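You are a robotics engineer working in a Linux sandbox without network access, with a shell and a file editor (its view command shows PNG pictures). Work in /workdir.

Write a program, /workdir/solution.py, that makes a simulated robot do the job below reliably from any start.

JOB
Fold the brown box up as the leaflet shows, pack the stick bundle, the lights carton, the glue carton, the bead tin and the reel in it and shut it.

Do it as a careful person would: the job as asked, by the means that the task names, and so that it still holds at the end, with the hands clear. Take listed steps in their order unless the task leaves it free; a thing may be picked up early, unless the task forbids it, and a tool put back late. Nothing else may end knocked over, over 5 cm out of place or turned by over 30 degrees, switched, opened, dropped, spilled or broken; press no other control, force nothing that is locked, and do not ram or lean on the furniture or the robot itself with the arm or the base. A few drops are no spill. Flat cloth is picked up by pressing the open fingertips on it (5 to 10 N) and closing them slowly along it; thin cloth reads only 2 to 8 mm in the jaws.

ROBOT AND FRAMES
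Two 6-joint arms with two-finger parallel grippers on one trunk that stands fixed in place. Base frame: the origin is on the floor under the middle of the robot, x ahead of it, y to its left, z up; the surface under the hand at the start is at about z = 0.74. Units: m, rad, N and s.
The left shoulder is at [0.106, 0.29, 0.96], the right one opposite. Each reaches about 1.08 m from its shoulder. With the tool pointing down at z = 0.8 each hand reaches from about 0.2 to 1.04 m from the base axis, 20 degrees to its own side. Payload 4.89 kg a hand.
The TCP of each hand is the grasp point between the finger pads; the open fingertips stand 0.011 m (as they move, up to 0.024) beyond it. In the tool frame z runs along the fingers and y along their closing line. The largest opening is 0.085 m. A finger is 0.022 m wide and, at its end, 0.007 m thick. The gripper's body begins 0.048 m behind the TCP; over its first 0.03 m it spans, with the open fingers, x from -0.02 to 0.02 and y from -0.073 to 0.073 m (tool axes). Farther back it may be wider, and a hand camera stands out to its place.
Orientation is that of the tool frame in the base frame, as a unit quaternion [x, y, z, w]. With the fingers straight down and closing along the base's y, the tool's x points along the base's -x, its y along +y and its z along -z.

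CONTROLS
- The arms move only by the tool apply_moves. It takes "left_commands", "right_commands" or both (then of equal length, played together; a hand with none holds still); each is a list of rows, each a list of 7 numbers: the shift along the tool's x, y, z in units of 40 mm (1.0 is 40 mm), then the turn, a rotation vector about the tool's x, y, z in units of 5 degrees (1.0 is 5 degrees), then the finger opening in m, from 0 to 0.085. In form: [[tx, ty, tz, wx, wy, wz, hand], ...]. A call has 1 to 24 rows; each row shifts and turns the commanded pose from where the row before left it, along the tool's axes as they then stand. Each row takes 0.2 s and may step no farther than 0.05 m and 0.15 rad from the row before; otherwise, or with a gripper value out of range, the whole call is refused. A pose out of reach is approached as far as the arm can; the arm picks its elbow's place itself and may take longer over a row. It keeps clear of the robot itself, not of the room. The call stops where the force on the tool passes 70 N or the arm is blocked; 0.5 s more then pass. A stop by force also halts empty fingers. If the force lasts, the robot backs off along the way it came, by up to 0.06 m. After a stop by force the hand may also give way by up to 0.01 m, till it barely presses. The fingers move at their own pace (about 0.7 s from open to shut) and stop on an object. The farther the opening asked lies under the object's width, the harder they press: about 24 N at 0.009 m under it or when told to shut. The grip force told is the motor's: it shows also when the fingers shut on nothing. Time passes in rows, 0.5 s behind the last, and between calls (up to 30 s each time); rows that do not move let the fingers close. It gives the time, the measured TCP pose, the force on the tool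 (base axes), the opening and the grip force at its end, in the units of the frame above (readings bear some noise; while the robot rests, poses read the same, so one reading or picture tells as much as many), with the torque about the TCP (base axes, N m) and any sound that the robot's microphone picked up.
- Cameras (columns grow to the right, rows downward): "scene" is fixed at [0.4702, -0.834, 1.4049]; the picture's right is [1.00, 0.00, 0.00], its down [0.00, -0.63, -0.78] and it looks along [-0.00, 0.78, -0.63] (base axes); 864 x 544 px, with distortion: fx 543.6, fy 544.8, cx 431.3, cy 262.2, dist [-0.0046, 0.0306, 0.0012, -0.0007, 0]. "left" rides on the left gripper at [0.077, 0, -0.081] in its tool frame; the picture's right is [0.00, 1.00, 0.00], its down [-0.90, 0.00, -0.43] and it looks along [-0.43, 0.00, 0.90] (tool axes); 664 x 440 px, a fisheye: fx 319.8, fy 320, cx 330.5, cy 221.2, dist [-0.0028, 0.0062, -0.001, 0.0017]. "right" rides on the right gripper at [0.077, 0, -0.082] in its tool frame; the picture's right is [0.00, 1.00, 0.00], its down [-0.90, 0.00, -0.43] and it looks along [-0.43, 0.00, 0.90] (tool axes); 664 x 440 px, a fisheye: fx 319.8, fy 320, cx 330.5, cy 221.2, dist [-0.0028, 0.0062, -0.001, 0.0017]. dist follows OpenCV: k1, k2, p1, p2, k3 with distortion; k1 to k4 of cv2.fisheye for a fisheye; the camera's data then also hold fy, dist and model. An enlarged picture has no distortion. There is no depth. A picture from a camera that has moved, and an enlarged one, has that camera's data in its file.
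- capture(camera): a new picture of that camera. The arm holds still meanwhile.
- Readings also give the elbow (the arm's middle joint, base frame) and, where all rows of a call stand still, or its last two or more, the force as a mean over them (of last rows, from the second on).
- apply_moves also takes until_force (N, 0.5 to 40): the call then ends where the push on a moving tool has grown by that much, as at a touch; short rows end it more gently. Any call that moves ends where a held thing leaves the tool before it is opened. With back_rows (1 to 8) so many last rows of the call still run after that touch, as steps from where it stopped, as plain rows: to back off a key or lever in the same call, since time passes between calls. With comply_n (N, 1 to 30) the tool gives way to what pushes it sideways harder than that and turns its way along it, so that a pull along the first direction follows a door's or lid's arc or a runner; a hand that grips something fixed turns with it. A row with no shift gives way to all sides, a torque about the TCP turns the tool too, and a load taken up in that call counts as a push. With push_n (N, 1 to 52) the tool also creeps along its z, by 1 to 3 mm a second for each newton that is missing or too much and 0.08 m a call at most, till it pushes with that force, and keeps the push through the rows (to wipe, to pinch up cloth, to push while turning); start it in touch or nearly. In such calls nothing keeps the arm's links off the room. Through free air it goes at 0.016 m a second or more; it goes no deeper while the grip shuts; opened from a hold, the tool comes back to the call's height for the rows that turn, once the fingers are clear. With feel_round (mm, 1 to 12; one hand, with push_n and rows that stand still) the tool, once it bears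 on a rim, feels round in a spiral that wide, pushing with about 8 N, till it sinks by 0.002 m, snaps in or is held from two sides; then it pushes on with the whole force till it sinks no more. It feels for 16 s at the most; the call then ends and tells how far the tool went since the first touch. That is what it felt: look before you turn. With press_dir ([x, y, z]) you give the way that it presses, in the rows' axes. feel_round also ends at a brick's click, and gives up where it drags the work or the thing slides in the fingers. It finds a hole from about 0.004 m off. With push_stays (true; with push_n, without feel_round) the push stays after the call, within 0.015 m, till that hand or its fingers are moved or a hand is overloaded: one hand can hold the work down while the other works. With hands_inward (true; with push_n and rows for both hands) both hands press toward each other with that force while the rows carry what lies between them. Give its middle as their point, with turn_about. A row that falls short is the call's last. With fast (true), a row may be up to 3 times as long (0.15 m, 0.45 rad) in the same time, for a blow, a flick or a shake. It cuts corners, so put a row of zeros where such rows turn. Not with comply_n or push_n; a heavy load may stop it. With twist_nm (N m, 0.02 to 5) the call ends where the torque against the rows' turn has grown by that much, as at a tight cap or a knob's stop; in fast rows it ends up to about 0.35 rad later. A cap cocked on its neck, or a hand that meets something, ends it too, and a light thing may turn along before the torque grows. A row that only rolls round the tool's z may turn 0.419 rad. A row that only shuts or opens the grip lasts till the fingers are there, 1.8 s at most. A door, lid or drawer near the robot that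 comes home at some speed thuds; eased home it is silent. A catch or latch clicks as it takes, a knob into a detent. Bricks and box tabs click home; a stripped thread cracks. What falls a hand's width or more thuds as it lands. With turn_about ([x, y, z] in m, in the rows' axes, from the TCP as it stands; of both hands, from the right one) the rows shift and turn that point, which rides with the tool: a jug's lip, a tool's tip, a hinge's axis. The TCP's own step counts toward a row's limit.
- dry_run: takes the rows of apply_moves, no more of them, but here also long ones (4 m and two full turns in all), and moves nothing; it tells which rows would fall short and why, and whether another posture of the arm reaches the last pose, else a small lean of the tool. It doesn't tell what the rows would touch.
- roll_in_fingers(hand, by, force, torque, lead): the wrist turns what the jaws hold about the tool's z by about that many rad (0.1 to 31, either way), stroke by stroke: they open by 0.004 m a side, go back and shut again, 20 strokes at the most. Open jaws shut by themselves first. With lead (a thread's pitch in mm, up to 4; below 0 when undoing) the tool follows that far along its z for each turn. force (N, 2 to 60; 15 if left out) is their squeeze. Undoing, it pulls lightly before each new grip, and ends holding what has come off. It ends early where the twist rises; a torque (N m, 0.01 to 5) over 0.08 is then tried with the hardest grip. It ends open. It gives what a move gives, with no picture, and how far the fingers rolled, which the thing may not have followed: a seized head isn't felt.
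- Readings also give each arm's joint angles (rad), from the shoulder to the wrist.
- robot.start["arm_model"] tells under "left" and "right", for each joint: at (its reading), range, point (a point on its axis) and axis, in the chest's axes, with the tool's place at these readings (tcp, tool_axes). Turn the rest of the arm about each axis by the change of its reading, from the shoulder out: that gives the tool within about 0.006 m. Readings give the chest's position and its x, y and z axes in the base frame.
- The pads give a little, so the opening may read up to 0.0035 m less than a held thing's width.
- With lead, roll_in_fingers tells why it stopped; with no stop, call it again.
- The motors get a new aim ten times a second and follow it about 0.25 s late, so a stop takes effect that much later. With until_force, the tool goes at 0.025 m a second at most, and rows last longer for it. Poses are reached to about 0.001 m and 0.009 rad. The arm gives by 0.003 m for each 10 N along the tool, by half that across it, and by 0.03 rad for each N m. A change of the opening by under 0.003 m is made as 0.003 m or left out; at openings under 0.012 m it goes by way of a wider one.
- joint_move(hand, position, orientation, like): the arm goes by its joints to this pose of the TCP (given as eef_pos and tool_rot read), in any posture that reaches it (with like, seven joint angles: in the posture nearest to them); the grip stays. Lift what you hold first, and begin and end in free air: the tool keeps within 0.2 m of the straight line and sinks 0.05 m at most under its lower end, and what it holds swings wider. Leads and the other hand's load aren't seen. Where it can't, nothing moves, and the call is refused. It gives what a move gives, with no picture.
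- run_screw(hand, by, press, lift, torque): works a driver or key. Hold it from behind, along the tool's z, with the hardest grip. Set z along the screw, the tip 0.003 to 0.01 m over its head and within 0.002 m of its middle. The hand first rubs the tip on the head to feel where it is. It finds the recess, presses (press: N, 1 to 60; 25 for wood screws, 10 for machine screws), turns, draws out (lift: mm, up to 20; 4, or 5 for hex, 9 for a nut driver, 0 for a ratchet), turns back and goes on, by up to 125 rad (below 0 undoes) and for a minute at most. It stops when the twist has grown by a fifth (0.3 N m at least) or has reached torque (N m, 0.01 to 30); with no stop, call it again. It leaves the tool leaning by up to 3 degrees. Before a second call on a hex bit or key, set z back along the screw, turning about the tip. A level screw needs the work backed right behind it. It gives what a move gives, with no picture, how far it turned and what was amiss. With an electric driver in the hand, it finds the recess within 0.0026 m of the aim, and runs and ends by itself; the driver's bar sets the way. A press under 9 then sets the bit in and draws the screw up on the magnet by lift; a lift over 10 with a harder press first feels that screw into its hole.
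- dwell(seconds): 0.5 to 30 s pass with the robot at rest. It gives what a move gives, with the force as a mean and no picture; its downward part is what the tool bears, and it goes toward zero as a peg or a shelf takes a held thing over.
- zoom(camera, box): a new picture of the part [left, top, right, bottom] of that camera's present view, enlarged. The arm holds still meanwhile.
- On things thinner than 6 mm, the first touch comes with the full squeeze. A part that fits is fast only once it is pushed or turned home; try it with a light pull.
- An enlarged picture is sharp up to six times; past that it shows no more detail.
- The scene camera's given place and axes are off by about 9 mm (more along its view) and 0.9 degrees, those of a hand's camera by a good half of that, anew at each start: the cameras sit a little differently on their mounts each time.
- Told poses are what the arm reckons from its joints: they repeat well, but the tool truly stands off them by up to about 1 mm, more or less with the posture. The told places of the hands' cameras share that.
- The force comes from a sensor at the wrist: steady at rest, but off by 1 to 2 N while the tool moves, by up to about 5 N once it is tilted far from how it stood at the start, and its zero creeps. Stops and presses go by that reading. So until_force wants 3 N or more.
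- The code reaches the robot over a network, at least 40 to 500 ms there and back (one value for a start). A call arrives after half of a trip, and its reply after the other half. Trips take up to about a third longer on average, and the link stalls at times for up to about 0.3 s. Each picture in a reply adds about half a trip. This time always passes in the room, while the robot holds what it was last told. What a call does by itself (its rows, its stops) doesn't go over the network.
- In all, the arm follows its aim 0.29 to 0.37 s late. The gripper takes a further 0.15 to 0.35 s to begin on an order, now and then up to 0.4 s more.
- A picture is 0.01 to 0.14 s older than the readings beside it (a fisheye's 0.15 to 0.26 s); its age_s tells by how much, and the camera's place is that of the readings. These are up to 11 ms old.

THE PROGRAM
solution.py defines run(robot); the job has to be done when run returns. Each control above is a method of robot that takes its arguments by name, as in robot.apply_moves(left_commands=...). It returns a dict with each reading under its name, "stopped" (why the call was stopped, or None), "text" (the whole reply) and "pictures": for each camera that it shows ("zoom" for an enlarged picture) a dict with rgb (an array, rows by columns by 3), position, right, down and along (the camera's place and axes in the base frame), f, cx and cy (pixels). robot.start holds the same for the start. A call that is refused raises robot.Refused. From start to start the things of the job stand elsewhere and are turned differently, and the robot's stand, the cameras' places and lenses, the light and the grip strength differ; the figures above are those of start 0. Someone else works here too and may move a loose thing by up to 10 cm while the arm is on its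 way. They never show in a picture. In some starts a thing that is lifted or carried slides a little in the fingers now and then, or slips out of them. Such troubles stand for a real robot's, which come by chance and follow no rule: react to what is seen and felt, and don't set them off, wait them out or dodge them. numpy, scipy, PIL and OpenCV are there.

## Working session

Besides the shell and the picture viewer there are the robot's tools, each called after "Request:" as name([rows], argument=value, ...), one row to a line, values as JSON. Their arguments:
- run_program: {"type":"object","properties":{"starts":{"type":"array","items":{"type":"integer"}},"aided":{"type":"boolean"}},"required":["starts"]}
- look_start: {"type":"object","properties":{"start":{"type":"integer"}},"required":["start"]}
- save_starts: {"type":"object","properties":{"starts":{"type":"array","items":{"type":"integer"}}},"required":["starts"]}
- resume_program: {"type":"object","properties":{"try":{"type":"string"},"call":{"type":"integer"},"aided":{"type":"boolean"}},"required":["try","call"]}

Start 0 reads:
time_s: 0.0
left_eef_pos: [0.4852, 0.4277, 0.9947]
left_tool_rot: [0.0, 1.0, 0.0, 0.0]
left_force: [0.0, 0.0, 0.0]
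left_torque: [0.0, 0.0, 0.0]
left_width: 0.0851
left_grasp_force: 0.0
left_joint angles: [-0.339, -0.145, 0.0, 2.091, 1.946, 1.571, -0.339]
left_elbow: [0.0049, 0.393, 1.3811]
right_eef_pos: [0.5597, -0.0385, 1.0762]
right_tool_rot: [-0.001, 1.0, 0.0, 0.001]
right_force: [0.0, 0.0, 0.0]
right_torque: [0.0, 0.0, 0.0]
right_width: 0.0851
right_grasp_force: 0.2
right_joint angles: [0.438, 0.298, 0.0, 1.395, 1.695, 1.573, 0.436]
right_elbow: [0.1702, -0.3611, 1.366]
chest position: [0.0001, 0.0001, 0.9601]
chest axes: [[1.0, 0.0, 0.0], [0.0, 1.0, 0.0], [0.0, 0.0, 1.0]]
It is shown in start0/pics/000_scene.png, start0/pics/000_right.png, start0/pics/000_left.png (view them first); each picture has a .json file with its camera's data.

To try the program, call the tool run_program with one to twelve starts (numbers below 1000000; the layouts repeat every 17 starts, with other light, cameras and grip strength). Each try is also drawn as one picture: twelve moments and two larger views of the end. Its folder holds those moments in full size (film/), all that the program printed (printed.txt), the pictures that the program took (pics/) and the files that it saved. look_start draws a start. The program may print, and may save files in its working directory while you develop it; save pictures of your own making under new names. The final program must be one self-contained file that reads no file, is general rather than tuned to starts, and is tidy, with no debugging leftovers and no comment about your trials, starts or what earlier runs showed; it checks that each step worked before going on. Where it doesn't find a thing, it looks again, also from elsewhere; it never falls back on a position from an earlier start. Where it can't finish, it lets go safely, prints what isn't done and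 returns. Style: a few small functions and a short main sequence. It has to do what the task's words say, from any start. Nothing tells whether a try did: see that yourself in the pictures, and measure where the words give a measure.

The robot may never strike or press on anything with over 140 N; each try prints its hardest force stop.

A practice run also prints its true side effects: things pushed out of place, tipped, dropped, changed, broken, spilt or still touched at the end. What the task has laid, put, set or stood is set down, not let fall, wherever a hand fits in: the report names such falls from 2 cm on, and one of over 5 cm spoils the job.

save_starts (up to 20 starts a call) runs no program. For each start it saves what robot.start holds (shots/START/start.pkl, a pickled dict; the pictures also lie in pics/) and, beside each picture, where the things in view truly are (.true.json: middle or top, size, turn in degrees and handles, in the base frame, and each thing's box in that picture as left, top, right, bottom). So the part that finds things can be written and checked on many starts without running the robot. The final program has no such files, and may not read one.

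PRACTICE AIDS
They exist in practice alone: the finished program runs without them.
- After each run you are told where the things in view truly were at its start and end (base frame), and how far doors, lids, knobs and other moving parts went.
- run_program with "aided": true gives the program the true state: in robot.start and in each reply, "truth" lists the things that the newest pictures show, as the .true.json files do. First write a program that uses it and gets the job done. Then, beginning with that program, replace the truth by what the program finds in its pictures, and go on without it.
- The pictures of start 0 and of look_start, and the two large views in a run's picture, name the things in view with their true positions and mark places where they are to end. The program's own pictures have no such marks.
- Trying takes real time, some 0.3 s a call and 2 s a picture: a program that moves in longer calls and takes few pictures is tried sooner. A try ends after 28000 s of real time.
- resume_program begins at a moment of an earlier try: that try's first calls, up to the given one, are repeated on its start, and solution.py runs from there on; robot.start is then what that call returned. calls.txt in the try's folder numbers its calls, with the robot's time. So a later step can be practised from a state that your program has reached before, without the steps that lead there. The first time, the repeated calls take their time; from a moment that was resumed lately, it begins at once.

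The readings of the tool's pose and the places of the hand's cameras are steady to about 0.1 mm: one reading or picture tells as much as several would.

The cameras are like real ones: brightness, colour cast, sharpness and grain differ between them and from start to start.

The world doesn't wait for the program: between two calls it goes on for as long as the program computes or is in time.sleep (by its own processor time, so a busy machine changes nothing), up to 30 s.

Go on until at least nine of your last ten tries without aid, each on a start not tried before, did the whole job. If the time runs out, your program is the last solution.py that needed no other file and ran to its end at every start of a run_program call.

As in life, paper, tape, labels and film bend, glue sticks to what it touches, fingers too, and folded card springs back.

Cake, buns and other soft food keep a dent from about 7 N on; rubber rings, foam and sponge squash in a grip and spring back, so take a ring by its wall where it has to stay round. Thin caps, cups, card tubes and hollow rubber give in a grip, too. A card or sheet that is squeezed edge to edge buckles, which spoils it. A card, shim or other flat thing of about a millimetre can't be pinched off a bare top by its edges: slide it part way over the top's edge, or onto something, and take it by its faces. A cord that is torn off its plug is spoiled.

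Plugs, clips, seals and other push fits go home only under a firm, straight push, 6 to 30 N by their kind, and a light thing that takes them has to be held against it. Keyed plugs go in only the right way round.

```bash
cd /workdir; ls -laR . | head -50; cat start0/pics/*.json; nproc; free -g; python3 -c "import numpy, scipy, cv2, PIL; print(numpy.__version__, scipy.__version__, cv2.__version__, PIL.__version__)"; python3 --version
```

```text
.:
total 16
drwxr-xr-x  4 agent agent 4096 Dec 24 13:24 .
drwxr-xr-x 22 root  root  4096 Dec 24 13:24 ..
drwxr-xr-x  2 agent agent 4096 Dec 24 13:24 pics
drwxr-xr-x  3 agent agent 4096 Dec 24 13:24 start0

./pics:
total 8
drwxr-xr-x 2 agent agent 4096 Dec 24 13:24 .
drwxr-xr-x 4 agent agent 4096 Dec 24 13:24 ..

./start0:
total 12
drwxr-xr-x 3 agent agent 4096 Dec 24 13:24 .
drwxr-xr-x 4 agent agent 4096 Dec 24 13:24 ..
drwxr-xr-x 2 agent agent 4096 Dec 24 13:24 pics

./start0/pics:
total 1500
drwxr-xr-x 2 agent agent   4096 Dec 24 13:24 .
drwxr-xr-x 3 agent agent   4096 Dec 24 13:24 ..
-rw-r--r-- 1 agent agent    271 Jan  1  1970 000_left.json
-rw-r--r-- 1 agent agent 445865 Jan  1  1970 000_left.png
-rw-r--r-- 1 agent agent    270 Jan  1  1970 000_right.json
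-rw-r--r-- 1 agent agent 476719 Jan  1  1970 000_right.png
-rw-r--r-- 1 agent agent    273 Jan  1  1970 000_scene.json
-rw-r--r-- 1 agent agent 586704 Jan  1  1970 000_scene.png
{"position": [0.4082, 0.4288, 1.0755], "right": [-0.0004, 1.0, -0.0005], "down": [0.9024, 0.0007, 0.431], "along": [0.431, -0.0004, -0.9024], "f": 319.8, "cx": 330.5, "cy": 221.2, "fy": 320.0, "dist": [-0.0028, 0.0062, -0.001, 0.0017], "model": "fisheye", "age_s": 0.169}{"position": [0.4828, -0.0379, 1.1593], "right": [-0.0012, 1.0, -0.0005], "down": [0.9018, 0.0014, 0.4322], "along": [0.4322, 0.0, -0.9018], "f": 319.8, "cx": 330.5, "cy": 221.2, "fy": 320.0, "dist": [-0.0028, 0.0062, -0.001, 0.0017], "model": "fisheye", "age_s": 0.212}{"position": [0.4702, -0.834, 1.4049], "right": [1.0, 0.0028, 0.0], "down": [0.0018, -0.6283, -0.7779], "along": [-0.0022, 0.7779, -0.6283], "f": 543.6, "cx": 431.3, "cy": 262.2, "fy": 544.8, "dist": [-0.0046, 0.0306, 0.0012, -0.0007, 0], "model": "radial", "age_s": 0.039}2
               total        used        free      shared  buff/cache   available
Mem:               3           0           3           0           0           3
Swap:              0           0           0
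2.3.5 1.16.1 4.12.0 12.3.0
Python 3.13.15
```

View /workdir/start0/pics/000_scene.png

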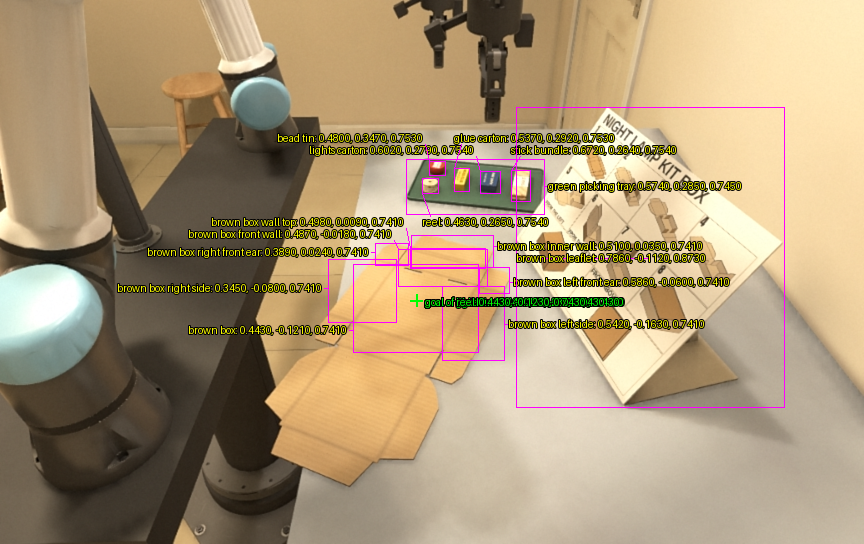

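View /workdir/start0/pics/000_right.png

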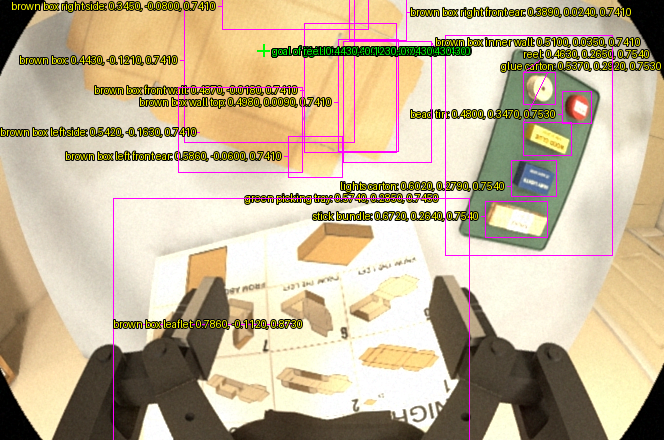

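View /workdir/start0/pics/000_left.png

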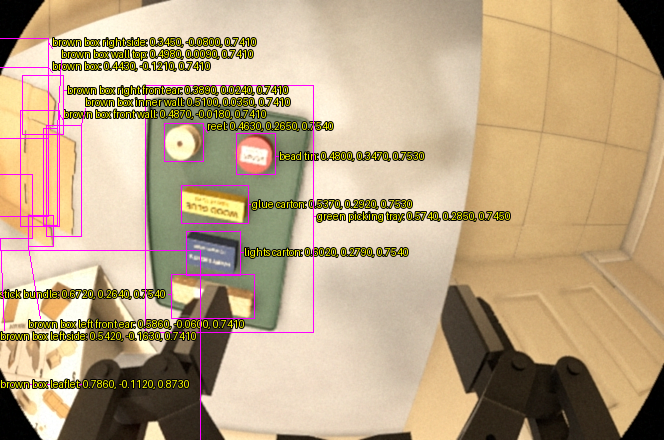

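Request:
save_starts(starts=[0,1,2,3,4,5,6,7,8,9,10,11,12,13,14,15,16])

```text
shots/0: start.pkl, pics/000_scene.true.json, pics/000_right.true.json, pics/000_left.true.json
shots/1: start.pkl, pics/000_scene.true.json, pics/000_right.true.json, pics/000_left.true.json
shots/2: start.pkl, pics/000_scene.true.json, pics/000_right.true.json, pics/000_left.true.json
shots/3: start.pkl, pics/000_scene.true.json, pics/000_right.true.json, pics/000_left.true.json
shots/4: start.pkl, pics/000_scene.true.json, pics/000_right.true.json, pics/000_left.true.json
shots/5: start.pkl, pics/000_scene.true.json, pics/000_right.true.json, pics/000_left.true.json
shots/6: start.pkl, pics/000_scene.true.json, pics/000_right.true.json, pics/000_left.true.json
shots/7: start.pkl, pics/000_scene.true.json, pics/000_right.true.json, pics/000_left.true.json
shots/8: start.pkl, pics/000_scene.true.json, pics/000_right.true.json, pics/000_left.true.json
shots/9: start.pkl, pics/000_scene.true.json, pics/000_right.true.json, pics/000_left.true.json
shots/10: start.pkl, pics/000_scene.true.json, pics/000_right.true.json, pics/000_left.true.json
shots/11: start.pkl, pics/000_scene.true.json, pics/000_right.true.json, pics/000_left.true.json
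shots/12: start.pkl, pics/000_scene.true.json, pics/000_right.true.json, pics/000_left.true.json
shots/13: start.pkl, pics/000_scene.true.json, pics/000_right.true.json, pics/000_left.true.json
shots/14: start.pkl, pics/000_scene.true.json, pics/000_right.true.json, pics/000_left.true.json
shots/15: start.pkl, pics/000_scene.true.json, pics/000_right.true.json, pics/000_left.true.json
shots/16: start.pkl, pics/000_scene.true.json, pics/000_right.true.json, pics/000_left.true.json
```

```bash
cd /workdir; ls -la shots/0 shots/0/pics; cat shots/0/pics/000_scene.true.json; echo; python3 -c "
import pickle
s=pickle.load(open('shots/0/start.pkl','rb'))
for k,v in s.items():
    if k=='pictures':
        for c,p in v.items(): print(c,{a:(b.shape if hasattr(b,'shape') else b) for a,b in p.items()})
    else: print(k,':',v)
"
```

```text
shots/0:
total 3108
drwxr-xr-x  3 agent agent    4096 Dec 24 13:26 .
drwxr-xr-x 19 agent agent    4096 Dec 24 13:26 ..
drwxr-xr-x  2 agent agent    4096 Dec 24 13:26 pics
-rw-r--r--  1 agent agent 3167947 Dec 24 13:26 start.pkl

shots/0/pics:
total 1496
drwxr-xr-x 2 agent agent   4096 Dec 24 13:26 .
drwxr-xr-x 3 agent agent   4096 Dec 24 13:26 ..
-rw-r--r-- 1 agent agent    271 Jan  1  1970 000_left.json
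-rw-r--r-- 1 agent agent 435913 Jan  1  1970 000_left.png
-rw-r--r-- 1 agent agent   3100 Jan  1  1970 000_left.true.json
-rw-r--r-- 1 agent agent    270 Jan  1  1970 000_right.json
-rw-r--r-- 1 agent agent 470982 Jan  1  1970 000_right.png
-rw-r--r-- 1 agent agent   3108 Jan  1  1970 000_right.true.json
-rw-r--r-- 1 agent agent    273 Jan  1  1970 000_scene.json
-rw-r--r-- 1 agent agent 587447 Jan  1  1970 000_scene.png
-rw-r--r-- 1 agent agent   3117 Jan  1  1970 000_scene.true.json
{"time_s": 0.0, "things": [{"name": "brown box", "centre": [0.443, -0.121, 0.741], "size": [0.163, 0.173, 0.003], "yaw": 157.0, "tilt": 0, "foot_top_z": [0.74, 0.743], "box": [353, 264, 478, 352]}, {"name": "stick bundle", "centre": [0.672, 0.264, 0.754], "size": [0.113, 0.033, 0.02], "yaw": -102.0, "tilt": 0, "foot_top_z": [0.744, 0.764], "box": [511, 170, 530, 201]}, {"name": "brown box inside", "top": [0.443, -0.123, 0.743], "size": [0.136, 0.136], "yaw": 157.0}, {"name": "lights carton", "centre": [0.602, 0.279, 0.754], "size": [0.064, 0.038, 0.02], "yaw": -102.0, "tilt": 0, "foot_top_z": [0.744, 0.764], "box": [480, 171, 500, 193]}, {"name": "glue carton", "centre": [0.537, 0.292, 0.753], "size": [0.076, 0.024, 0.019], "yaw": -102.0, "tilt": 0, "foot_top_z": [0.744, 0.763], "box": [454, 168, 469, 191]}, {"name": "bead tin", "centre": [0.48, 0.347, 0.753], "size": [0.039, 0.039, 0.019], "yaw": -102.0, "tilt": 0, "foot_top_z": [0.744, 0.763], "box": [429, 161, 445, 175]}, {"name": "reel", "centre": [0.463, 0.265, 0.754], "size": [0.036, 0.036, 0.02], "yaw": -102.0, "tilt": 0, "foot_top_z": [0.744, 0.764], "box": [422, 178, 438, 193]}, {"name": "green picking tray", "centre": [0.574, 0.285, 0.745], "size": [0.19, 0.3, 0.01], "yaw": -102.0, "tilt": 0, "foot_top_z": [0.74, 0.75], "box": [406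, 159, 544, 214]}, {"name": "brown box left front ear", "centre": [0.586, -0.06, 0.741], "handles": [[0.585, -0.035, 0.741]], "moves": "turns", "axis": [0.92, -0.39, 0.0], "pivot": [0.575, -0.087, 0.741], "now": -0.0, "shut_open": [90.0, 0.0], "box": [479, 267, 509, 293]}, {"name": "brown box front wall", "centre": [0.487, -0.018, 0.741], "moves": "turns", "axis": [0.92, -0.39, 0.0], "pivot": [0.477, -0.042, 0.741], "now": -0.0, "shut_open": [90.0, 0.0], "box": [398, 249, 487, 286]}, {"name": "brown box wall top", "centre": [0.498, 0.009, 0.741], "moves": "turns", "axis": [0.92, -0.39, 0.0], "pivot": [0.497, 0.005, 0.741], "now": -0.0, "shut_open": [90.0, 0.0], "box": [410, 248, 485, 268]}, {"name": "brown box leaflet", "centre": [0.786, -0.112, 0.873], "size": [0.42, 0.193, 0.265], "yaw": -75.0, "tilt": 0, "foot_top_z": [0.74, 1.005], "box": [516, 107, 784, 407]}, {"name": "brown box inner wall", "centre": [0.51, 0.035, 0.741], "handles": [[0.516, 0.05, 0.741]], "moves": "turns", "axis": [0.92, -0.39, 0.0], "pivot": [0.5, 0.011, 0.741], "now": -0.0, "shut_open": [90.0, 0.0], "box": [411, 235, 493, 267]}, {"name": "brown box left side", "centre": [0.542, -0.163, 0.741], "moves": "turns", "axis": [-0.39, -0.92, 0.0], "pivot": [0.518, -0.153, 0.741], "now": -0.0, "shut_open": [90.0, 0.0], "box": [442, 286, 504, 360]}, {"name": "brown box right front ear", "centre": [0.389, 0.024, 0.741], "handles": [[0.402, 0.043, 0.741]], "moves": "turns", "axis": [0.92, -0.39, 0.0], "pivot": [0.377, -0.003, 0.741], "now": -0.0, "shut_open": [90.0, 0.0], "box": [375, 243, 408, 265]}, {"name": "brown box right side", "centre": [0.345, -0.08, 0.741], "moves": "turns", "axis": [0.39, 0.92, 0.0], "pivot": [0.368, -0.09, 0.741], "now": -0.0, "shut_open": [90.0, 0.0], "box": [328, 259, 396, 322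]}]}
stopped : None
text : time_s: 0.0
left_eef_pos: [0.4852, 0.4277, 0.9947]
left_tool_rot: [0.0, 1.0, 0.0, 0.0]
left_force: [0.0, 0.0, 0.0]
left_torque: [0.0, 0.0, 0.0]
left_width: 0.0851
left_grasp_force: 0.0
left_joint angles: [-0.339, -0.145, 0.0, 2.091, 1.946, 1.571, -0.339]
left_elbow: [0.0049, 0.393, 1.3811]
right_eef_pos: [0.5597, -0.0385, 1.0762]
right_tool_rot: [-0.001, 1.0, 0.0, 0.001]
right_force: [0.0, 0.0, 0.0]
right_torque: [0.0, 0.0, 0.0]
right_width: 0.0851
right_grasp_force: 0.2
right_joint angles: [0.438, 0.298, 0.0, 1.395, 1.695, 1.573, 0.436]
right_elbow: [0.1702, -0.3611, 1.366]
chest position: [0.0001, 0.0001, 0.9601]
chest axes: [[1.0, 0.0, 0.0], [0.0, 1.0, 0.0], [0.0, 0.0, 1.0]]
time_s : 0.0
left_eef_pos : [0.4852, 0.4277, 0.9947]
left_tool_rot : [0.0, 1.0, 0.0, 0.0]
left_force : [0.0, 0.0, 0.0]
left_torque : [0.0, 0.0, 0.0]
left_width : 0.0851
left_grasp_force : 0.0
left_joint angles : [-0.339, -0.145, 0.0, 2.091, 1.946, 1.571, -0.339]
left_elbow : [0.0049, 0.393, 1.3811]
right_eef_pos : [0.5597, -0.0385, 1.0762]
right_tool_rot : [-0.001, 1.0, 0.0, 0.001]
right_force : [0.0, 0.0, 0.0]
right_torque : [0.0, 0.0, 0.0]
right_width : 0.0851
right_grasp_force : 0.2
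right_joint angles : [0.438, 0.298, 0.0, 1.395, 1.695, 1.573, 0.436]
right_elbow : [0.1702, -0.3611, 1.366]
chest position : [0.0001, 0.0001, 0.9601]
chest axes : [[1.0, 0.0, 0.0], [0.0, 1.0, 0.0], [0.0, 0.0, 1.0]]
scene {'position': (3,), 'right': (3,), 'down': (3,), 'along': (3,), 'f': 543.6, 'cx': 431.3, 'cy': 262.2, 'fy': 544.8, 'dist': (5,), 'model': 'radial', 'age_s': 0.039, 'rgb': (544, 864, 3)}
right {'position': (3,), 'right': (3,), 'down': (3,), 'along': (3,), 'f': 319.8, 'cx': 330.5, 'cy': 221.2, 'fy': 320.0, 'dist': (4,), 'model': 'fisheye', 'age_s': 0.212, 'rgb': (440, 664, 3)}
left {'position': (3,), 'right': (3,), 'down': (3,), 'along': (3,), 'f': 319.8, 'cx': 330.5, 'cy': 221.2, 'fy': 320.0, 'dist': (4,), 'model': 'fisheye', 'age_s': 0.169, 'rgb': (440, 664, 3)}
arm_model : {'left': {'at': [-0.33912, -0.14486, 0.0, 2.09108, 1.94674, 1.57045, -0.33877], 'range': [[-2.96706, 2.96706], [-1.65806, 1.95477], [0.0, 0.0], [0.03491, 2.86234], [-1.15192, 4.76475], [-2.96706, 2.96706], [-3.05433, 3.05433]], 'point': [[0.06, 0.42, 0.0], [0.1059, 0.2899, 0.0], [0.1059, 0.2899, 0.0], [0.0045, 0.393, 0.4206], [0.3484, 0.5143, 0.2768], [0.3907, 0.3946, 0.2768], [0.485, 0.4278, 0.1768]], 'axis': [[0.0, 0.0, -1.0], [-0.3327, 0.943, 0.0], [0.0, 0.0, 0.0], [-0.3327, 0.943, 0.0], [0.3327, -0.943, 0.0], [0.943, 0.3327, 0.0004], [-0.0005, 0.0001, 1.0]], 'slides': [False, False, False, False, False, False, False], 'tcp': [0.4851, 0.4278, 0.0348], 'tool_axes': [[-1.0, -0.0003, -0.0005], [-0.0003, 1.0, -0.0001], [0.0005, -0.0001, -1.0]]}, 'right': {'at': [0.43755, 0.2981, 0.0, 1.39522, 1.69437, 1.57184, 0.43651], 'range': [[-2.96706, 2.96706], [-1.65806, 1.95477], [0.0, 0.0], [0.03491, 2.86234], [-1.15192, 4.76475], [-2.96706, 2.96706], [-3.05433, 3.05433]], 'point': [[0.06, -0.42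, 0.0], [0.0015, -0.295, 0.0], [0.0015, -0.295, 0.0], [0.1701, -0.3608, 0.4063], [0.5225, -0.1959, 0.3583], [0.4687, -0.0809, 0.3583], [0.5594, -0.0385, 0.2584]], 'axis': [[0.0, 0.0, 1.0], [-0.4237, 0.9058, 0.0], [0.0, 0.0, 0.0], [-0.4237, 0.9058, 0.0], [0.4237, -0.9058, 0.0], [-0.9058, -0.4237, -0.001], [0.0014, -0.0005, -1.0]], 'slides': [False, False, False, False, False, False, False], 'tcp': [0.5596, -0.0386, 0.1164], 'tool_axes': [[-1.0, -0.001, -0.0014], [-0.001, 1.0, -0.0005], [0.0014, -0.0005, -1.0]]}}
```

```bash
cd /workdir; mkdir -p dev; cat > dev/mont.py <<'E'
import sys, numpy as np
from PIL import Image, ImageDraw
def mont(files, out, cols=3, w=600):
    ims=[Image.open(f).convert('RGB') for f in files]
    ims=[i.resize((w,int(i.height*w/i.width)),Image.LANCZOS) for i in ims]
    h=max(i.height for i in ims)
    rows=(len(ims)+cols-1)//cols
    M=Image.new('RGB',(cols*w,rows*h))
    d=ImageDraw.Draw(M)
    for k,i in enumerate(ims):
        M.paste(i,((k%cols)*w,(k//cols)*h)); d.text(((k%cols)*w+3,(k//cols)*h+3),files[k][-28:],fill=(255,0,0))
    M.save(out)
if __name__=='__main__':
    mont(sys.argv[4:],sys.argv[1],int(sys.argv[2]),int(sys.argv[3]))
E
python3 dev/mont.py dev/m.png 3 600 $(for i in 0 1 2 3 4 5 6 7 8; do echo shots/$i/pics/000_scene.png; done); python3 dev/mont.py dev/m2.png 3 600 $(for i in 9 10 11 12 13 14 15 16; do echo shots/$i/pics/000_scene.png; done)
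python3 - <<'E'
import json,pickle,numpy as np
for i in range(17):
    T={}
    for c in ['scene','left','right']:
        for t in json.load(open(f'shots/{i}/pics/000_{c}.true.json'))['things']: T[t['name']]=t
    s=pickle.load(open(f'shots/{i}/start.pkl','rb'))
    b=T['brown box']; 
    print(i,'box',b['centre'],b['size'],b['yaw'],'in',T['brown box inside']['size'],'tray',T['green picking tray']['centre'],T['green picking tray']['yaw'],'leaf',T['brown box leaflet']['centre'],T['brown box leaflet']['yaw'],'cam',np.round(s['pictures']['scene']['position'],2), s['chest position'])
    print('    ',[ (k,v['size']) for k,v in T.items() if k in('stick bundle','lights carton','glue carton','bead tin','reel')], [k for k in T if not k.startswith('brown') and k not in ('stick bundle','lights carton','glue carton','bead tin','reel','green picking tray')])
E
```

```text
0 box [0.443, -0.121, 0.741] [0.163, 0.173, 0.003] 157.0 in [0.136, 0.136] tray [0.574, 0.285, 0.745] -102.0 leaf [0.786, -0.112, 0.873] -75.0 cam [ 0.47 -0.83  1.4 ] [0.0001, 0.0001, 0.9601]
     [('stick bundle', [0.113, 0.033, 0.02]), ('lights carton', [0.064, 0.038, 0.02]), ('glue carton', [0.076, 0.024, 0.019]), ('bead tin', [0.039, 0.039, 0.019]), ('reel', [0.036, 0.036, 0.02])] []Traceback (most recent call last):
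  File "<stdin>", line 8, in <module>
KeyError: 'green picking tray'
```

View /workdir/dev/m.png

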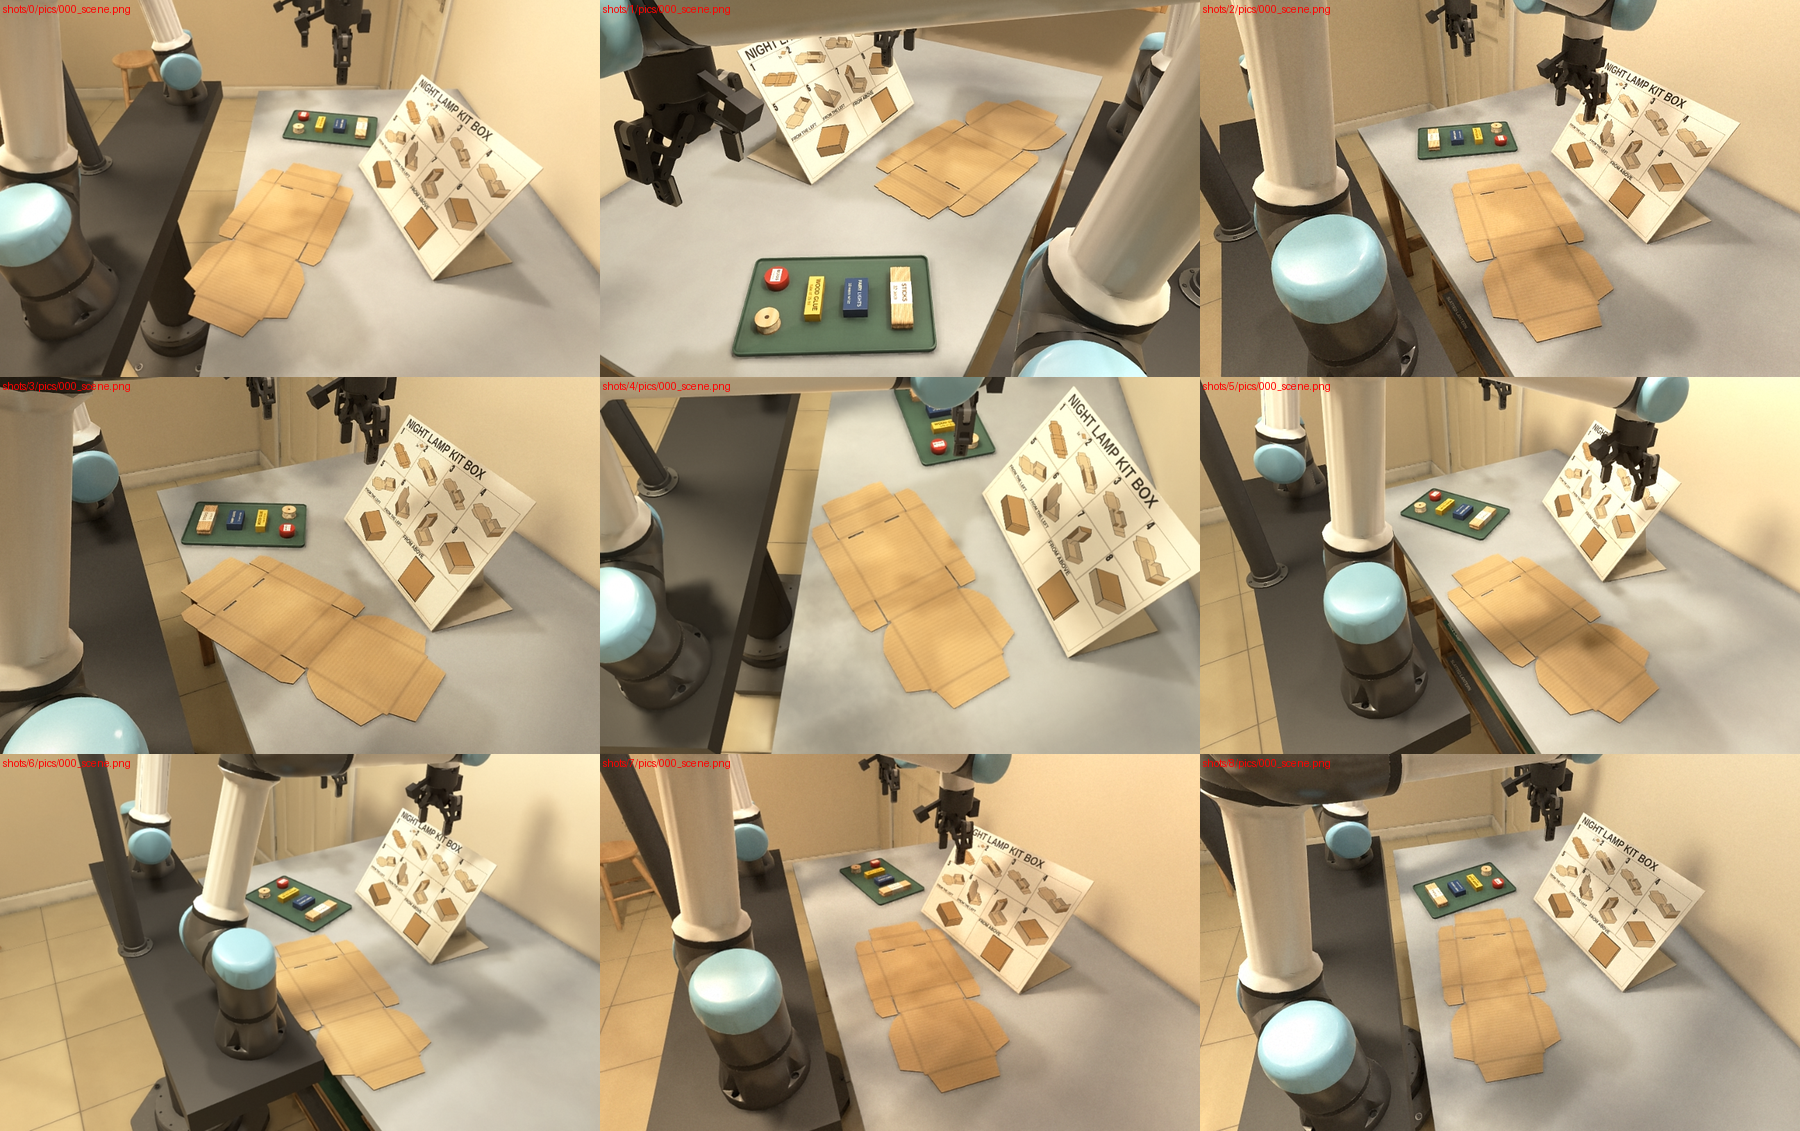

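View /workdir/dev/m2.png

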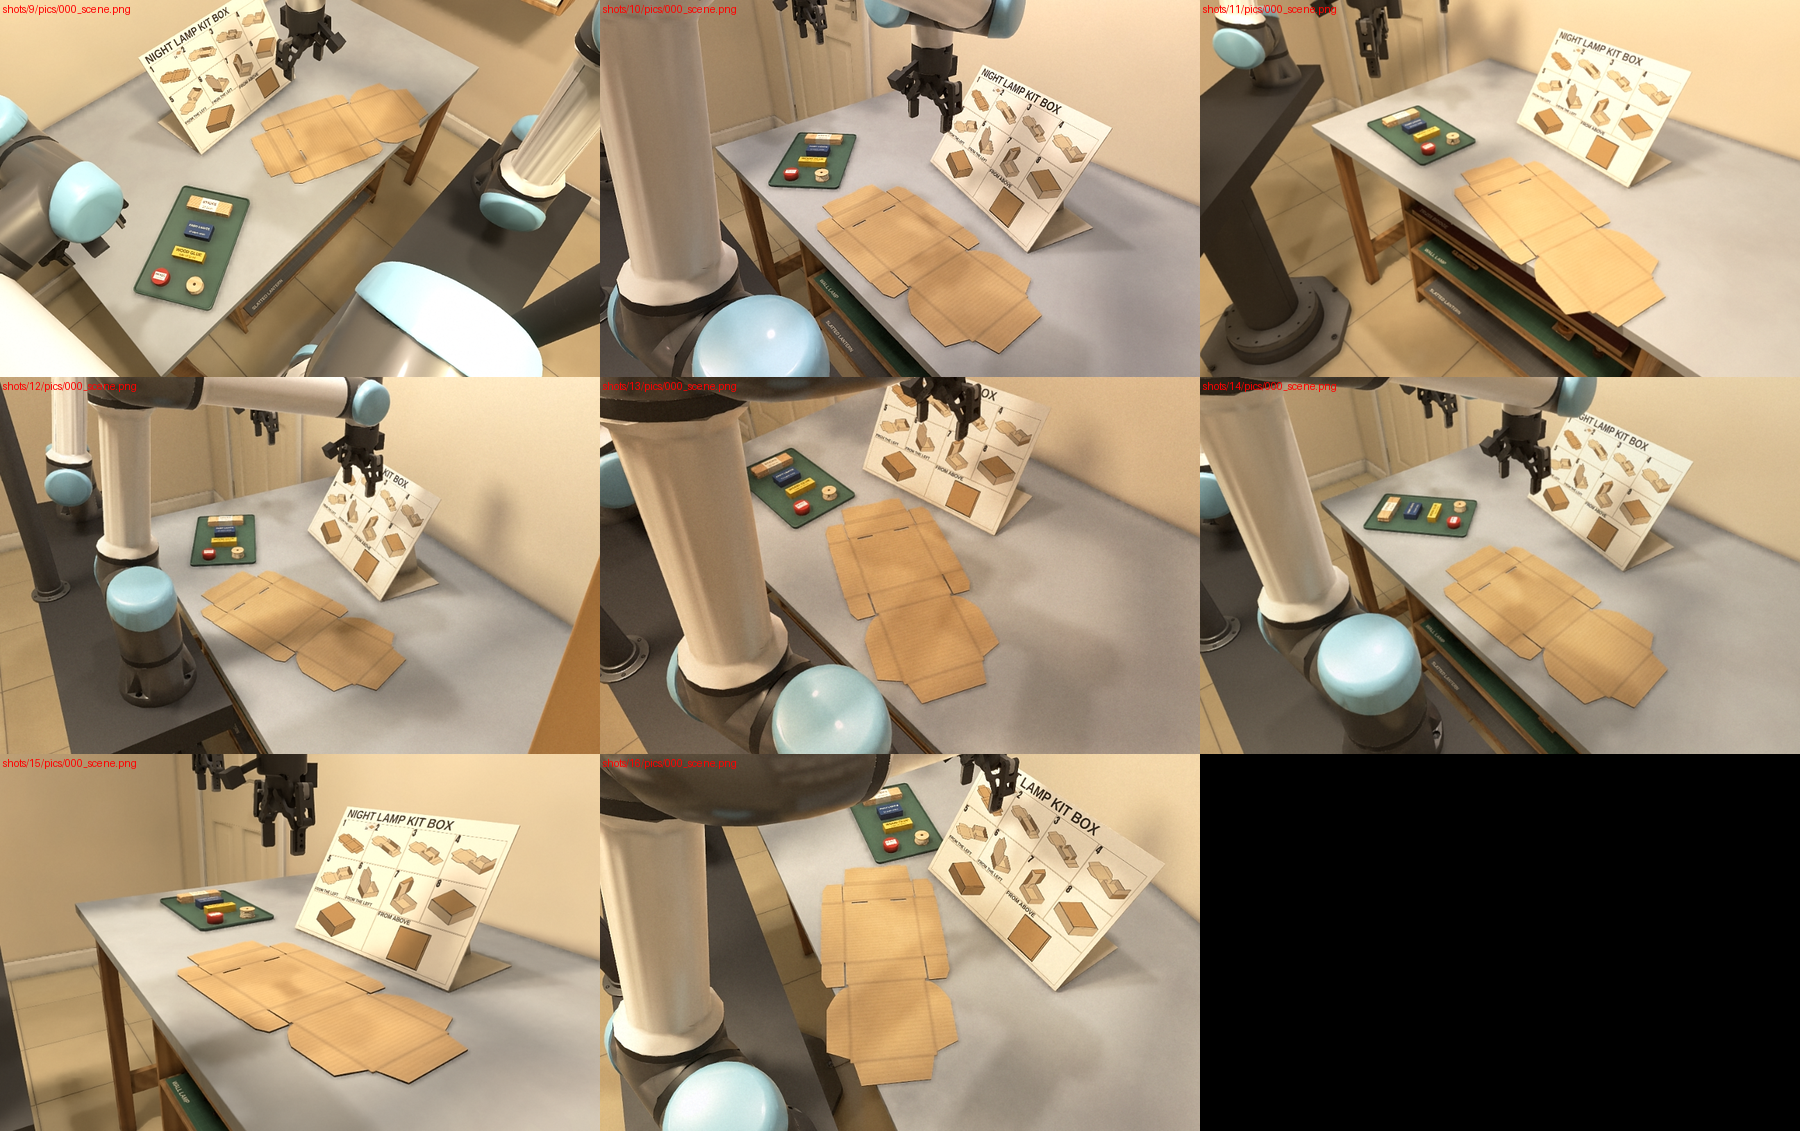

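```bash
cd /workdir; python3 - <<'E'
import json,pickle,numpy as np
for i in range(17):
    T={}
    for c in ['scene','left','right']:
        for t in json.load(open(f'shots/{i}/pics/000_{c}.true.json'))['things']: T[t['name']]=t
    s=pickle.load(open(f'shots/{i}/start.pkl','rb'))
    b=T['brown box']; 
    tr=[v for k,v in T.items() if 'tray' in k]
    tr=tr[0] if tr else {}
    print(i,'box',b['centre'],b['size'],b['yaw'],'in',T['brown box inside']['size'],'tray',tr.get('name'),tr.get('centre'),tr.get('yaw'),'leaf',T['brown box leaflet']['centre'],T['brown box leaflet']['yaw'],'cam',np.round(s['pictures']['scene']['position'],2))
    print('    ',[ (v['size']) for k,v in sorted(T.items()) if k in('stick bundle','lights carton','glue carton','bead tin','reel')], [k for k in T if not k.startswith('brown') and k not in ('stick bundle','lights carton','glue carton','bead tin','reel','green picking tray')], s['left_eef_pos'],s['right_eef_pos'])
E
```

```text
0 box [0.443, -0.121, 0.741] [0.163, 0.173, 0.003] 157.0 in [0.136, 0.136] tray green picking tray [0.574, 0.285, 0.745] -102.0 leaf [0.786, -0.112, 0.873] -75.0 cam [ 0.47 -0.83  1.4 ]
     [[0.039, 0.039, 0.019], [0.076, 0.024, 0.019], [0.064, 0.038, 0.02], [0.036, 0.036, 0.02], [0.113, 0.033, 0.02]] [] [0.4852, 0.4277, 0.9947] [0.5597, -0.0385, 1.0762]
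1 box [0.407, -0.21, 0.741] [0.163, 0.173, 0.003] 165.0 in [0.136, 0.136] tray None None None leaf [0.726, -0.197, 0.873] -94.0 cam [0.09 0.66 1.38]
     [[0.039, 0.039, 0.019], [0.076, 0.024, 0.019], [0.064, 0.038, 0.02], [0.036, 0.036, 0.02], [0.113, 0.033, 0.02]] [] [0.4948, 0.3712, 1.0597] [0.5366, -0.1617, 0.9926]
2 box [0.466, -0.19, 0.741] [0.163, 0.173, 0.003] 164.0 in [0.136, 0.136] tray green picking tray [0.524, 0.177, 0.745] 69.0 leaf [0.776, -0.243, 0.873] -98.0 cam [ 0.07 -0.8   1.34]
     [[0.039, 0.039, 0.019], [0.076, 0.024, 0.019], [0.064, 0.038, 0.02], [0.036, 0.036, 0.02], [0.113, 0.033, 0.02]] [] [0.5717, 0.2786, 0.9949] [0.5899, -0.2266, 0.9955]
3 box [0.384, -0.048, 0.741] [0.163, 0.173, 0.003] -150.0 in [0.136, 0.136] tray green picking tray [0.432, 0.273, 0.745] 65.0 leaf [0.752, -0.021, 0.873] -94.0 cam [ 0.14 -0.71  1.43]
     [[0.039, 0.039, 0.019], [0.076, 0.024, 0.019], [0.064, 0.038, 0.02], [0.036, 0.036, 0.02], [0.113, 0.033, 0.02]] [] [0.5261, 0.3969, 0.9878] [0.5599, -0.0282, 1.0587]
4 box [0.435, -0.137, 0.741] [0.163, 0.173, 0.003] -149.0 in [0.136, 0.136] tray green picking tray [0.551, 0.287, 0.745] 16.0 leaf [0.797, -0.135, 0.873] -71.0 cam [ 0.48 -0.7   1.59]
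     [[0.039, 0.039, 0.019], [0.076, 0.024, 0.019], [0.064, 0.038, 0.02], [0.036, 0.036, 0.02], [0.113, 0.033, 0.02]] [] [0.6245, 0.4475, 0.9863] [0.5498, -0.1093, 1.062]
5 box [0.419, -0.325, 0.741] [0.163, 0.173, 0.003] -172.0 in [0.136, 0.136] tray green picking tray [0.458, 0.126, 0.745] -147.0 leaf [0.782, -0.178, 0.873] -103.0 cam [-0.01 -0.92  1.45]
     [[0.039, 0.039, 0.019], [0.076, 0.024, 0.019], [0.064, 0.038, 0.02], [0.036, 0.036, 0.02], [0.113, 0.033, 0.02]] [] [0.6149, 0.1587, 1.0593] [0.6165, -0.3728, 1.0292]
6 box [0.327, -0.29, 0.741] [0.163, 0.173, 0.003] 175.0 in [0.136, 0.136] tray green picking tray [0.43, 0.088, 0.745] -160.0 leaf [0.707, -0.156, 0.873] -94.0 cam [-0.19 -1.16  1.59]
     [[0.039, 0.039, 0.019], [0.076, 0.024, 0.019], [0.064, 0.038, 0.02], [0.036, 0.036, 0.02], [0.113, 0.033, 0.02]] [] [0.6198, 0.2208, 1.0364] [0.6604, -0.2232, 1.075]
7 box [0.427, -0.198, 0.741] [0.163, 0.173, 0.003] 177.0 in [0.136, 0.136] tray green picking tray [0.486, 0.281, 0.745] -166.0 leaf [0.681, -0.151, 0.873] -79.0 cam [ 0.15 -0.87  1.38]
     [[0.039, 0.039, 0.019], [0.076, 0.024, 0.019], [0.064, 0.038, 0.02], [0.036, 0.036, 0.02], [0.113, 0.033, 0.02]] [] [0.5426, 0.3318, 1.0235] [0.5466, -0.1241, 1.0143]
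8 box [0.409, -0.099, 0.741] [0.163, 0.173, 0.003] 174.0 in [0.136, 0.136] tray None None None leaf [0.75, -0.083, 0.873] -78.0 cam [ 0.24 -0.75  1.48]
     [[0.039, 0.039, 0.019], [0.076, 0.024, 0.019], [0.064, 0.038, 0.02], [0.036, 0.036, 0.02], [0.113, 0.033, 0.02]] [] [0.6696, 0.4262, 1.0033] [0.5597, -0.0352, 1.0752]Traceback (most recent call last):
  File "<stdin>", line 10, in <module>
KeyError: 'brown box leaflet'
```

```bash
cd /workdir; cat > solution.py <<'E'
import pickle
import numpy as np
from PIL import Image
def run(robot):
    print([a for a in dir(robot) if not a.startswith('_')])
    print(robot.start.get('truth'))
    for k,b in enumerate([[420,70,780,350],[440,110,620,230],[560,120,760,240],[430,180,600,300],[540,190,720,340]]):
        r=robot.zoom(camera='scene',box=b)
        print(r['text'])
        p=r['pictures']['zoom']
        print(p['rgb'].shape)
E
```

```text
(no output)
```

Request:
run_program(starts=[15], aided=true)

```text
start 15: the program ran to its end; ended at 1 s after 5 calls; force stops 0; side effects: none; picture: runs/002_start15/film.png
truly, at the start (base frame, m): brown box middle [0.568, -0.274, 0.741], turned -173.0 degrees; stick bundle middle [0.64, 0.289, 0.754], turned 1.0 degrees; brown box inside top [0.568, -0.276, 0.743], turned -173.0 degrees; lights carton middle [0.641, 0.217, 0.754], turned 1.0 degrees; glue carton middle [0.641, 0.151, 0.753], turned 1.0 degrees; bead tin middle [0.6, 0.084, 0.753], turned 1.0 degrees; reel middle [0.684, 0.084, 0.754], turned 1.0 degrees; brown box back wall middle [0.582, -0.385, 0.741], turned to -0.0 degrees (shut 90.0, open 0.0); brown box right side middle [0.461, -0.288, 0.741], turned to -0.0 degrees (shut 90.0, open 0.0); brown box left side middle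 [0.674, -0.26, 0.741], turned to -0.0 degrees (shut 90.0, open 0.0); brown box right back ear middle [0.475, -0.398, 0.741], turned to 0.0 degrees (shut 90.0, open 0.0); brown box front wall middle [0.553, -0.163, 0.741], turned to -0.0 degrees (shut 90.0, open 0.0); brown box left back ear middle [0.688, -0.371, 0.741], turned to 0.0 degrees (shut 90.0, open 0.0); brown box wall top middle [0.55, -0.134, 0.741], turned to -0.0 degrees (shut 90.0, open 0.0); brown box right front ear middle [0.447, -0.176, 0.741], turned to -0.0 degrees (shut 90.0, open 0.0); brown box left front ear middle [0.659, -0.149, 0.741], turned to -0.0 degrees (shut 90.0, open 0.0)
truly, at the end (base frame, m): brown box middle [0.568, -0.274, 0.741], turned -173.0 degrees; stick bundle middle [0.64, 0.289, 0.754], turned 1.0 degrees; brown box inside top [0.568, -0.276, 0.743], turned -173.0 degrees; lights carton middle [0.641, 0.217, 0.754], turned 1.0 degrees; glue carton middle [0.641, 0.151, 0.753], turned 1.0 degrees; bead tin middle [0.6, 0.084, 0.753], turned 1.0 degrees; reel middle [0.684, 0.084, 0.754], turned 1.0 degrees; brown box back wall middle [0.582, -0.385, 0.741], turned to -0.0 degrees (shut 90.0, open 0.0); brown box right side middle [0.461, -0.288, 0.741], turned to -0.0 degrees (shut 90.0, open 0.0); brown box left side middle [0.674, -0.26, 0.741], turned to -0.0 degrees (shut 90.0, open 0.0); brown box right back ear middle [0.475, -0.398, 0.741], turned to 0.0 degrees (shut 90.0, open 0.0); brown box front wall middle [0.553, -0.163, 0.741], turned to -0.0 degrees (shut 90.0, open 0.0); brown box left back ear middle [0.688, -0.371, 0.741], turned to 0.0 degrees (shut 90.0, open 0.0); brown box wall top middle [0.55, -0.134, 0.741], turned to -0.0 degrees (shut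 90.0, open 0.0); brown box right front ear middle [0.447, -0.176, 0.741], turned to -0.0 degrees (shut 90.0, open 0.0); brown box left front ear middle [0.659, -0.149, 0.741], turned to -0.0 degrees (shut 90.0, open 0.0)
truly, parts that move: brown box back wall turns from 90 (shut) to 0 (open) degrees: -0 at the start, -0 to -0 on the way, -0 at the end; brown box right side turns from 90 (shut) to 0 (open) degrees: -0 at the start, -0 to -0 on the way, -0 at the end; brown box left side turns from 90 (shut) to 0 (open) degrees: -0 at the start, -0 to -0 on the way, -0 at the end; brown box right back ear turns from 90 (shut) to 0 (open) degrees: 0 at the start, 0 to 0 on the way, 0 at the end; brown box front wall turns from 90 (shut) to 0 (open) degrees: -0 at the start, -0 to -0 on the way, -0 at the end; brown box left back ear turns from 90 (shut) to 0 (open) degrees: 0 at the start, 0 to 0 on the way, 0 at the end; brown box wall top turns from 90 (shut) to 0 (open) degrees: -0 at the start, -0 to -0 on the way, -0 at the end; brown box right front ear turns from 90 (shut) to 0 (open) degrees: -0 at the start, -0 to -0 on the way, -0 at the end
.641, 0.151, 0.753], 'size': [0.076, 0.024, 0.019], 'yaw': 1.0, 'tilt': 0, 'foot_top_z': [0.744, 0.763]}, {'name': 'bead tin', 'centre': [0.6, 0.084, 0.753], 'size': [0.039, 0.039, 0.019], 'yaw': 1.0, 'tilt': 0, 'foot_top_z': [0.744, 0.763]}, {'name': 'reel', 'centre': [0.684, 0.084, 0.754], 'size': [0.036, 0.036, 0.02], 'yaw': 1.0, 'tilt': 0, 'foot_top_z': [0.744, 0.764]}, {'name': 'brown box back wall', 'centre': [0.582, -0.385, 0.741], 'moves': 'turns', 'axis': [-0.99, -0.13, 0.0], 'pivot': [0.578, -0.36, 0.741], 'now': -0.0, 'shut_open': [90.0, 0.0]}, {'name': 'brown box right side', 'centre': [0.461, -0.288, 0.741],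 'moves': 'turns', 'axis': [-0.13, 0.99, 0.0], 'pivot': [0.487, -0.284, 0.741], 'now': -0.0, 'shut_open': [90.0, 0.0]}, {'name': 'brown box left side', 'centre': [0.674, -0.26, 0.741], 'moves': 'turns', 'axis': [0.13, -0.99, 0.0], 'pivot': [0.648, -0.264, 0.741], 'now': -0.0, 'shut_open': [90.0, 0.0]}, {'name': 'brown box right back ear', 'centre': [0.475, -0.398, 0.741], 'handles': [[0.482, -0.42, 0.741]], 'moves': 'turns', 'axis': [-0.99, -0.13, 0.0], 'pivot': [0.471, -0.37, 0.741], 'now': 0.0, 'shut_open': [90.0, 0.0]}, {'name': 'brown box front wall', 'centre': [0.553, -0.163, 0.741], 'moves': 'turns', 'axis': [0.99, 0.13, 0.0], 'pivot': [0.557, -0.188, 0.741], 'now': -0.0, 'shut_open': [90.0, 0.0]}, {'name': 'brown box left back ear', 'centre': [0.688, -0.371, 0.741], 'handles': [[0.68, -0.394, 0.741]], 'moves': 'turns', 'axis': [-0.99, -0.13, 0.0], 'pivot': [0.685, -0.343, 0.741], 'now': 0.0, 'shut_open': [90.0, 0.0]}, {'name': 'brown box wall top', 'centre': [0.55, -0.134, 0.741], 'moves': 'turns', 'axis': [0.99, 0.13, 0.0], 'pivot': [0.55, -0.138, 0.741], 'now': -0.0, 'shut_open': [90.0, 0.0]}, {'name': 'brown box right front ear', 'centre': [0.447, -0.176, 0.741], 'handles': [[0.449, -0.153, 0.741]], 'moves': 'turns', 'axis': [0.99, 0.13, 0.0], 'pivot': [0.45, -0.205, 0.741], 'now': -0.0, 'shut_open': [90.0, 0.0]}, {'name': 'brown box left front ear', 'centre': [0.659, -0.149, 0.741], 'handles': [[0.646, -0.128, 0.741]], 'moves': 'turns', 'axis': [0.99, 0.13, 0.0], 'pivot': [0.664, -0.178, 0.741], 'now': -0.0, 'shut_open': [90.0, 0.0]}]
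1.95 times; it has an f, cx and cy of its own
(544, 864, 3)
4.53 times; it has an f, cx and cy of its own
(544, 864, 3)
4.31 times; it has an f, cx and cy of its own
(544, 864, 3)
4.54 times; it has an f, cx and cy of its own
(544, 864, 3)
3.63 times; it has an f, cx and cy of its own
(544, 864, 3)
```

```bash
cd /workdir; ls -R runs | head -60; cat runs/002_start15/calls.txt; head -c 1500 runs/002_start15/printed.txt
```

```text
runs:
002_start15

runs/002_start15:
calls.txt
film
film.png
pics
printed.txt
solution.py

runs/002_start15/film:
00_0s.png
01_0s.png
02_0s.png
03_0s.png
04_0s.png
05_0s.png
06_1s.png
07_1s.png
08_1s.png
09_1s.png
10_1s.png
11_1s.png

runs/002_start15/pics:
000_left.json
000_left.png
000_right.json
000_right.png
000_scene.json
000_scene.png
001_zoom.json
001_zoom.png
002_zoom.json
002_zoom.png
003_zoom.json
003_zoom.png
004_zoom.json
004_zoom.png
005_zoom.json
005_zoom.png
1 0.1 s zoom
2 0.3 s zoom
3 0.5 s zoom
4 0.7 s zoom
5 0.9 s zoom
['Refused', 'start']
[{'name': 'brown box', 'centre': [0.568, -0.274, 0.741], 'size': [0.163, 0.173, 0.003], 'yaw': -173.0, 'tilt': 0, 'foot_top_z': [0.74, 0.743]}, {'name': 'stick bundle', 'centre': [0.64, 0.289, 0.754], 'size': [0.113, 0.033, 0.02], 'yaw': 1.0, 'tilt': 0, 'foot_top_z': [0.744, 0.764]}, {'name': 'brown box inside', 'top': [0.568, -0.276, 0.743], 'size': [0.136, 0.136], 'yaw': -173.0}, {'name': 'lights carton', 'centre': [0.641, 0.217, 0.754], 'size': [0.064, 0.038, 0.02], 'yaw': 1.0, 'tilt': 0, 'foot_top_z': [0.744, 0.764]}, {'name': 'glue carton', 'centre': [0.641, 0.151, 0.753], 'size': [0.076, 0.024, 0.019], 'yaw': 1.0, 'tilt': 0, 'foot_top_z': [0.744, 0.763]}, {'name': 'bead tin', 'centre': [0.6, 0.084, 0.753], 'size': [0.039, 0.039, 0.019], 'yaw': 1.0, 'tilt': 0, 'foot_top_z': [0.744, 0.763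]}, {'name': 'reel', 'centre': [0.684, 0.084, 0.754], 'size': [0.036, 0.036, 0.02], 'yaw': 1.0, 'tilt': 0, 'foot_top_z': [0.744, 0.764]}, {'name': 'brown box back wall', 'centre': [0.582, -0.385, 0.741], 'moves': 'turns', 'axis': [-0.99, -0.13, 0.0], 'pivot': [0.578, -0.36, 0.741], 'now': -0.0, 'shut_open': [90.0, 0.0]}, {'name': 'brown box right side', 'centre': [0.461, -0.288, 0.741], 'moves': 'turns', 'axis': [-0.13, 0.99, 0.0], 'pivot': [0.487, -0.284, 0.741], 'now': -0.0, 'shut_open': [90.0, 0.0]}, {'name': 'brown box left side', 'centre': [0.674, -0.26, 0.741], 'moves': 'turns', 'axis': [0.13, -0.99, 0.0], 'pivot': [0.648, -0.264, 0.741], 'now': -0.0, 'shut_open
```

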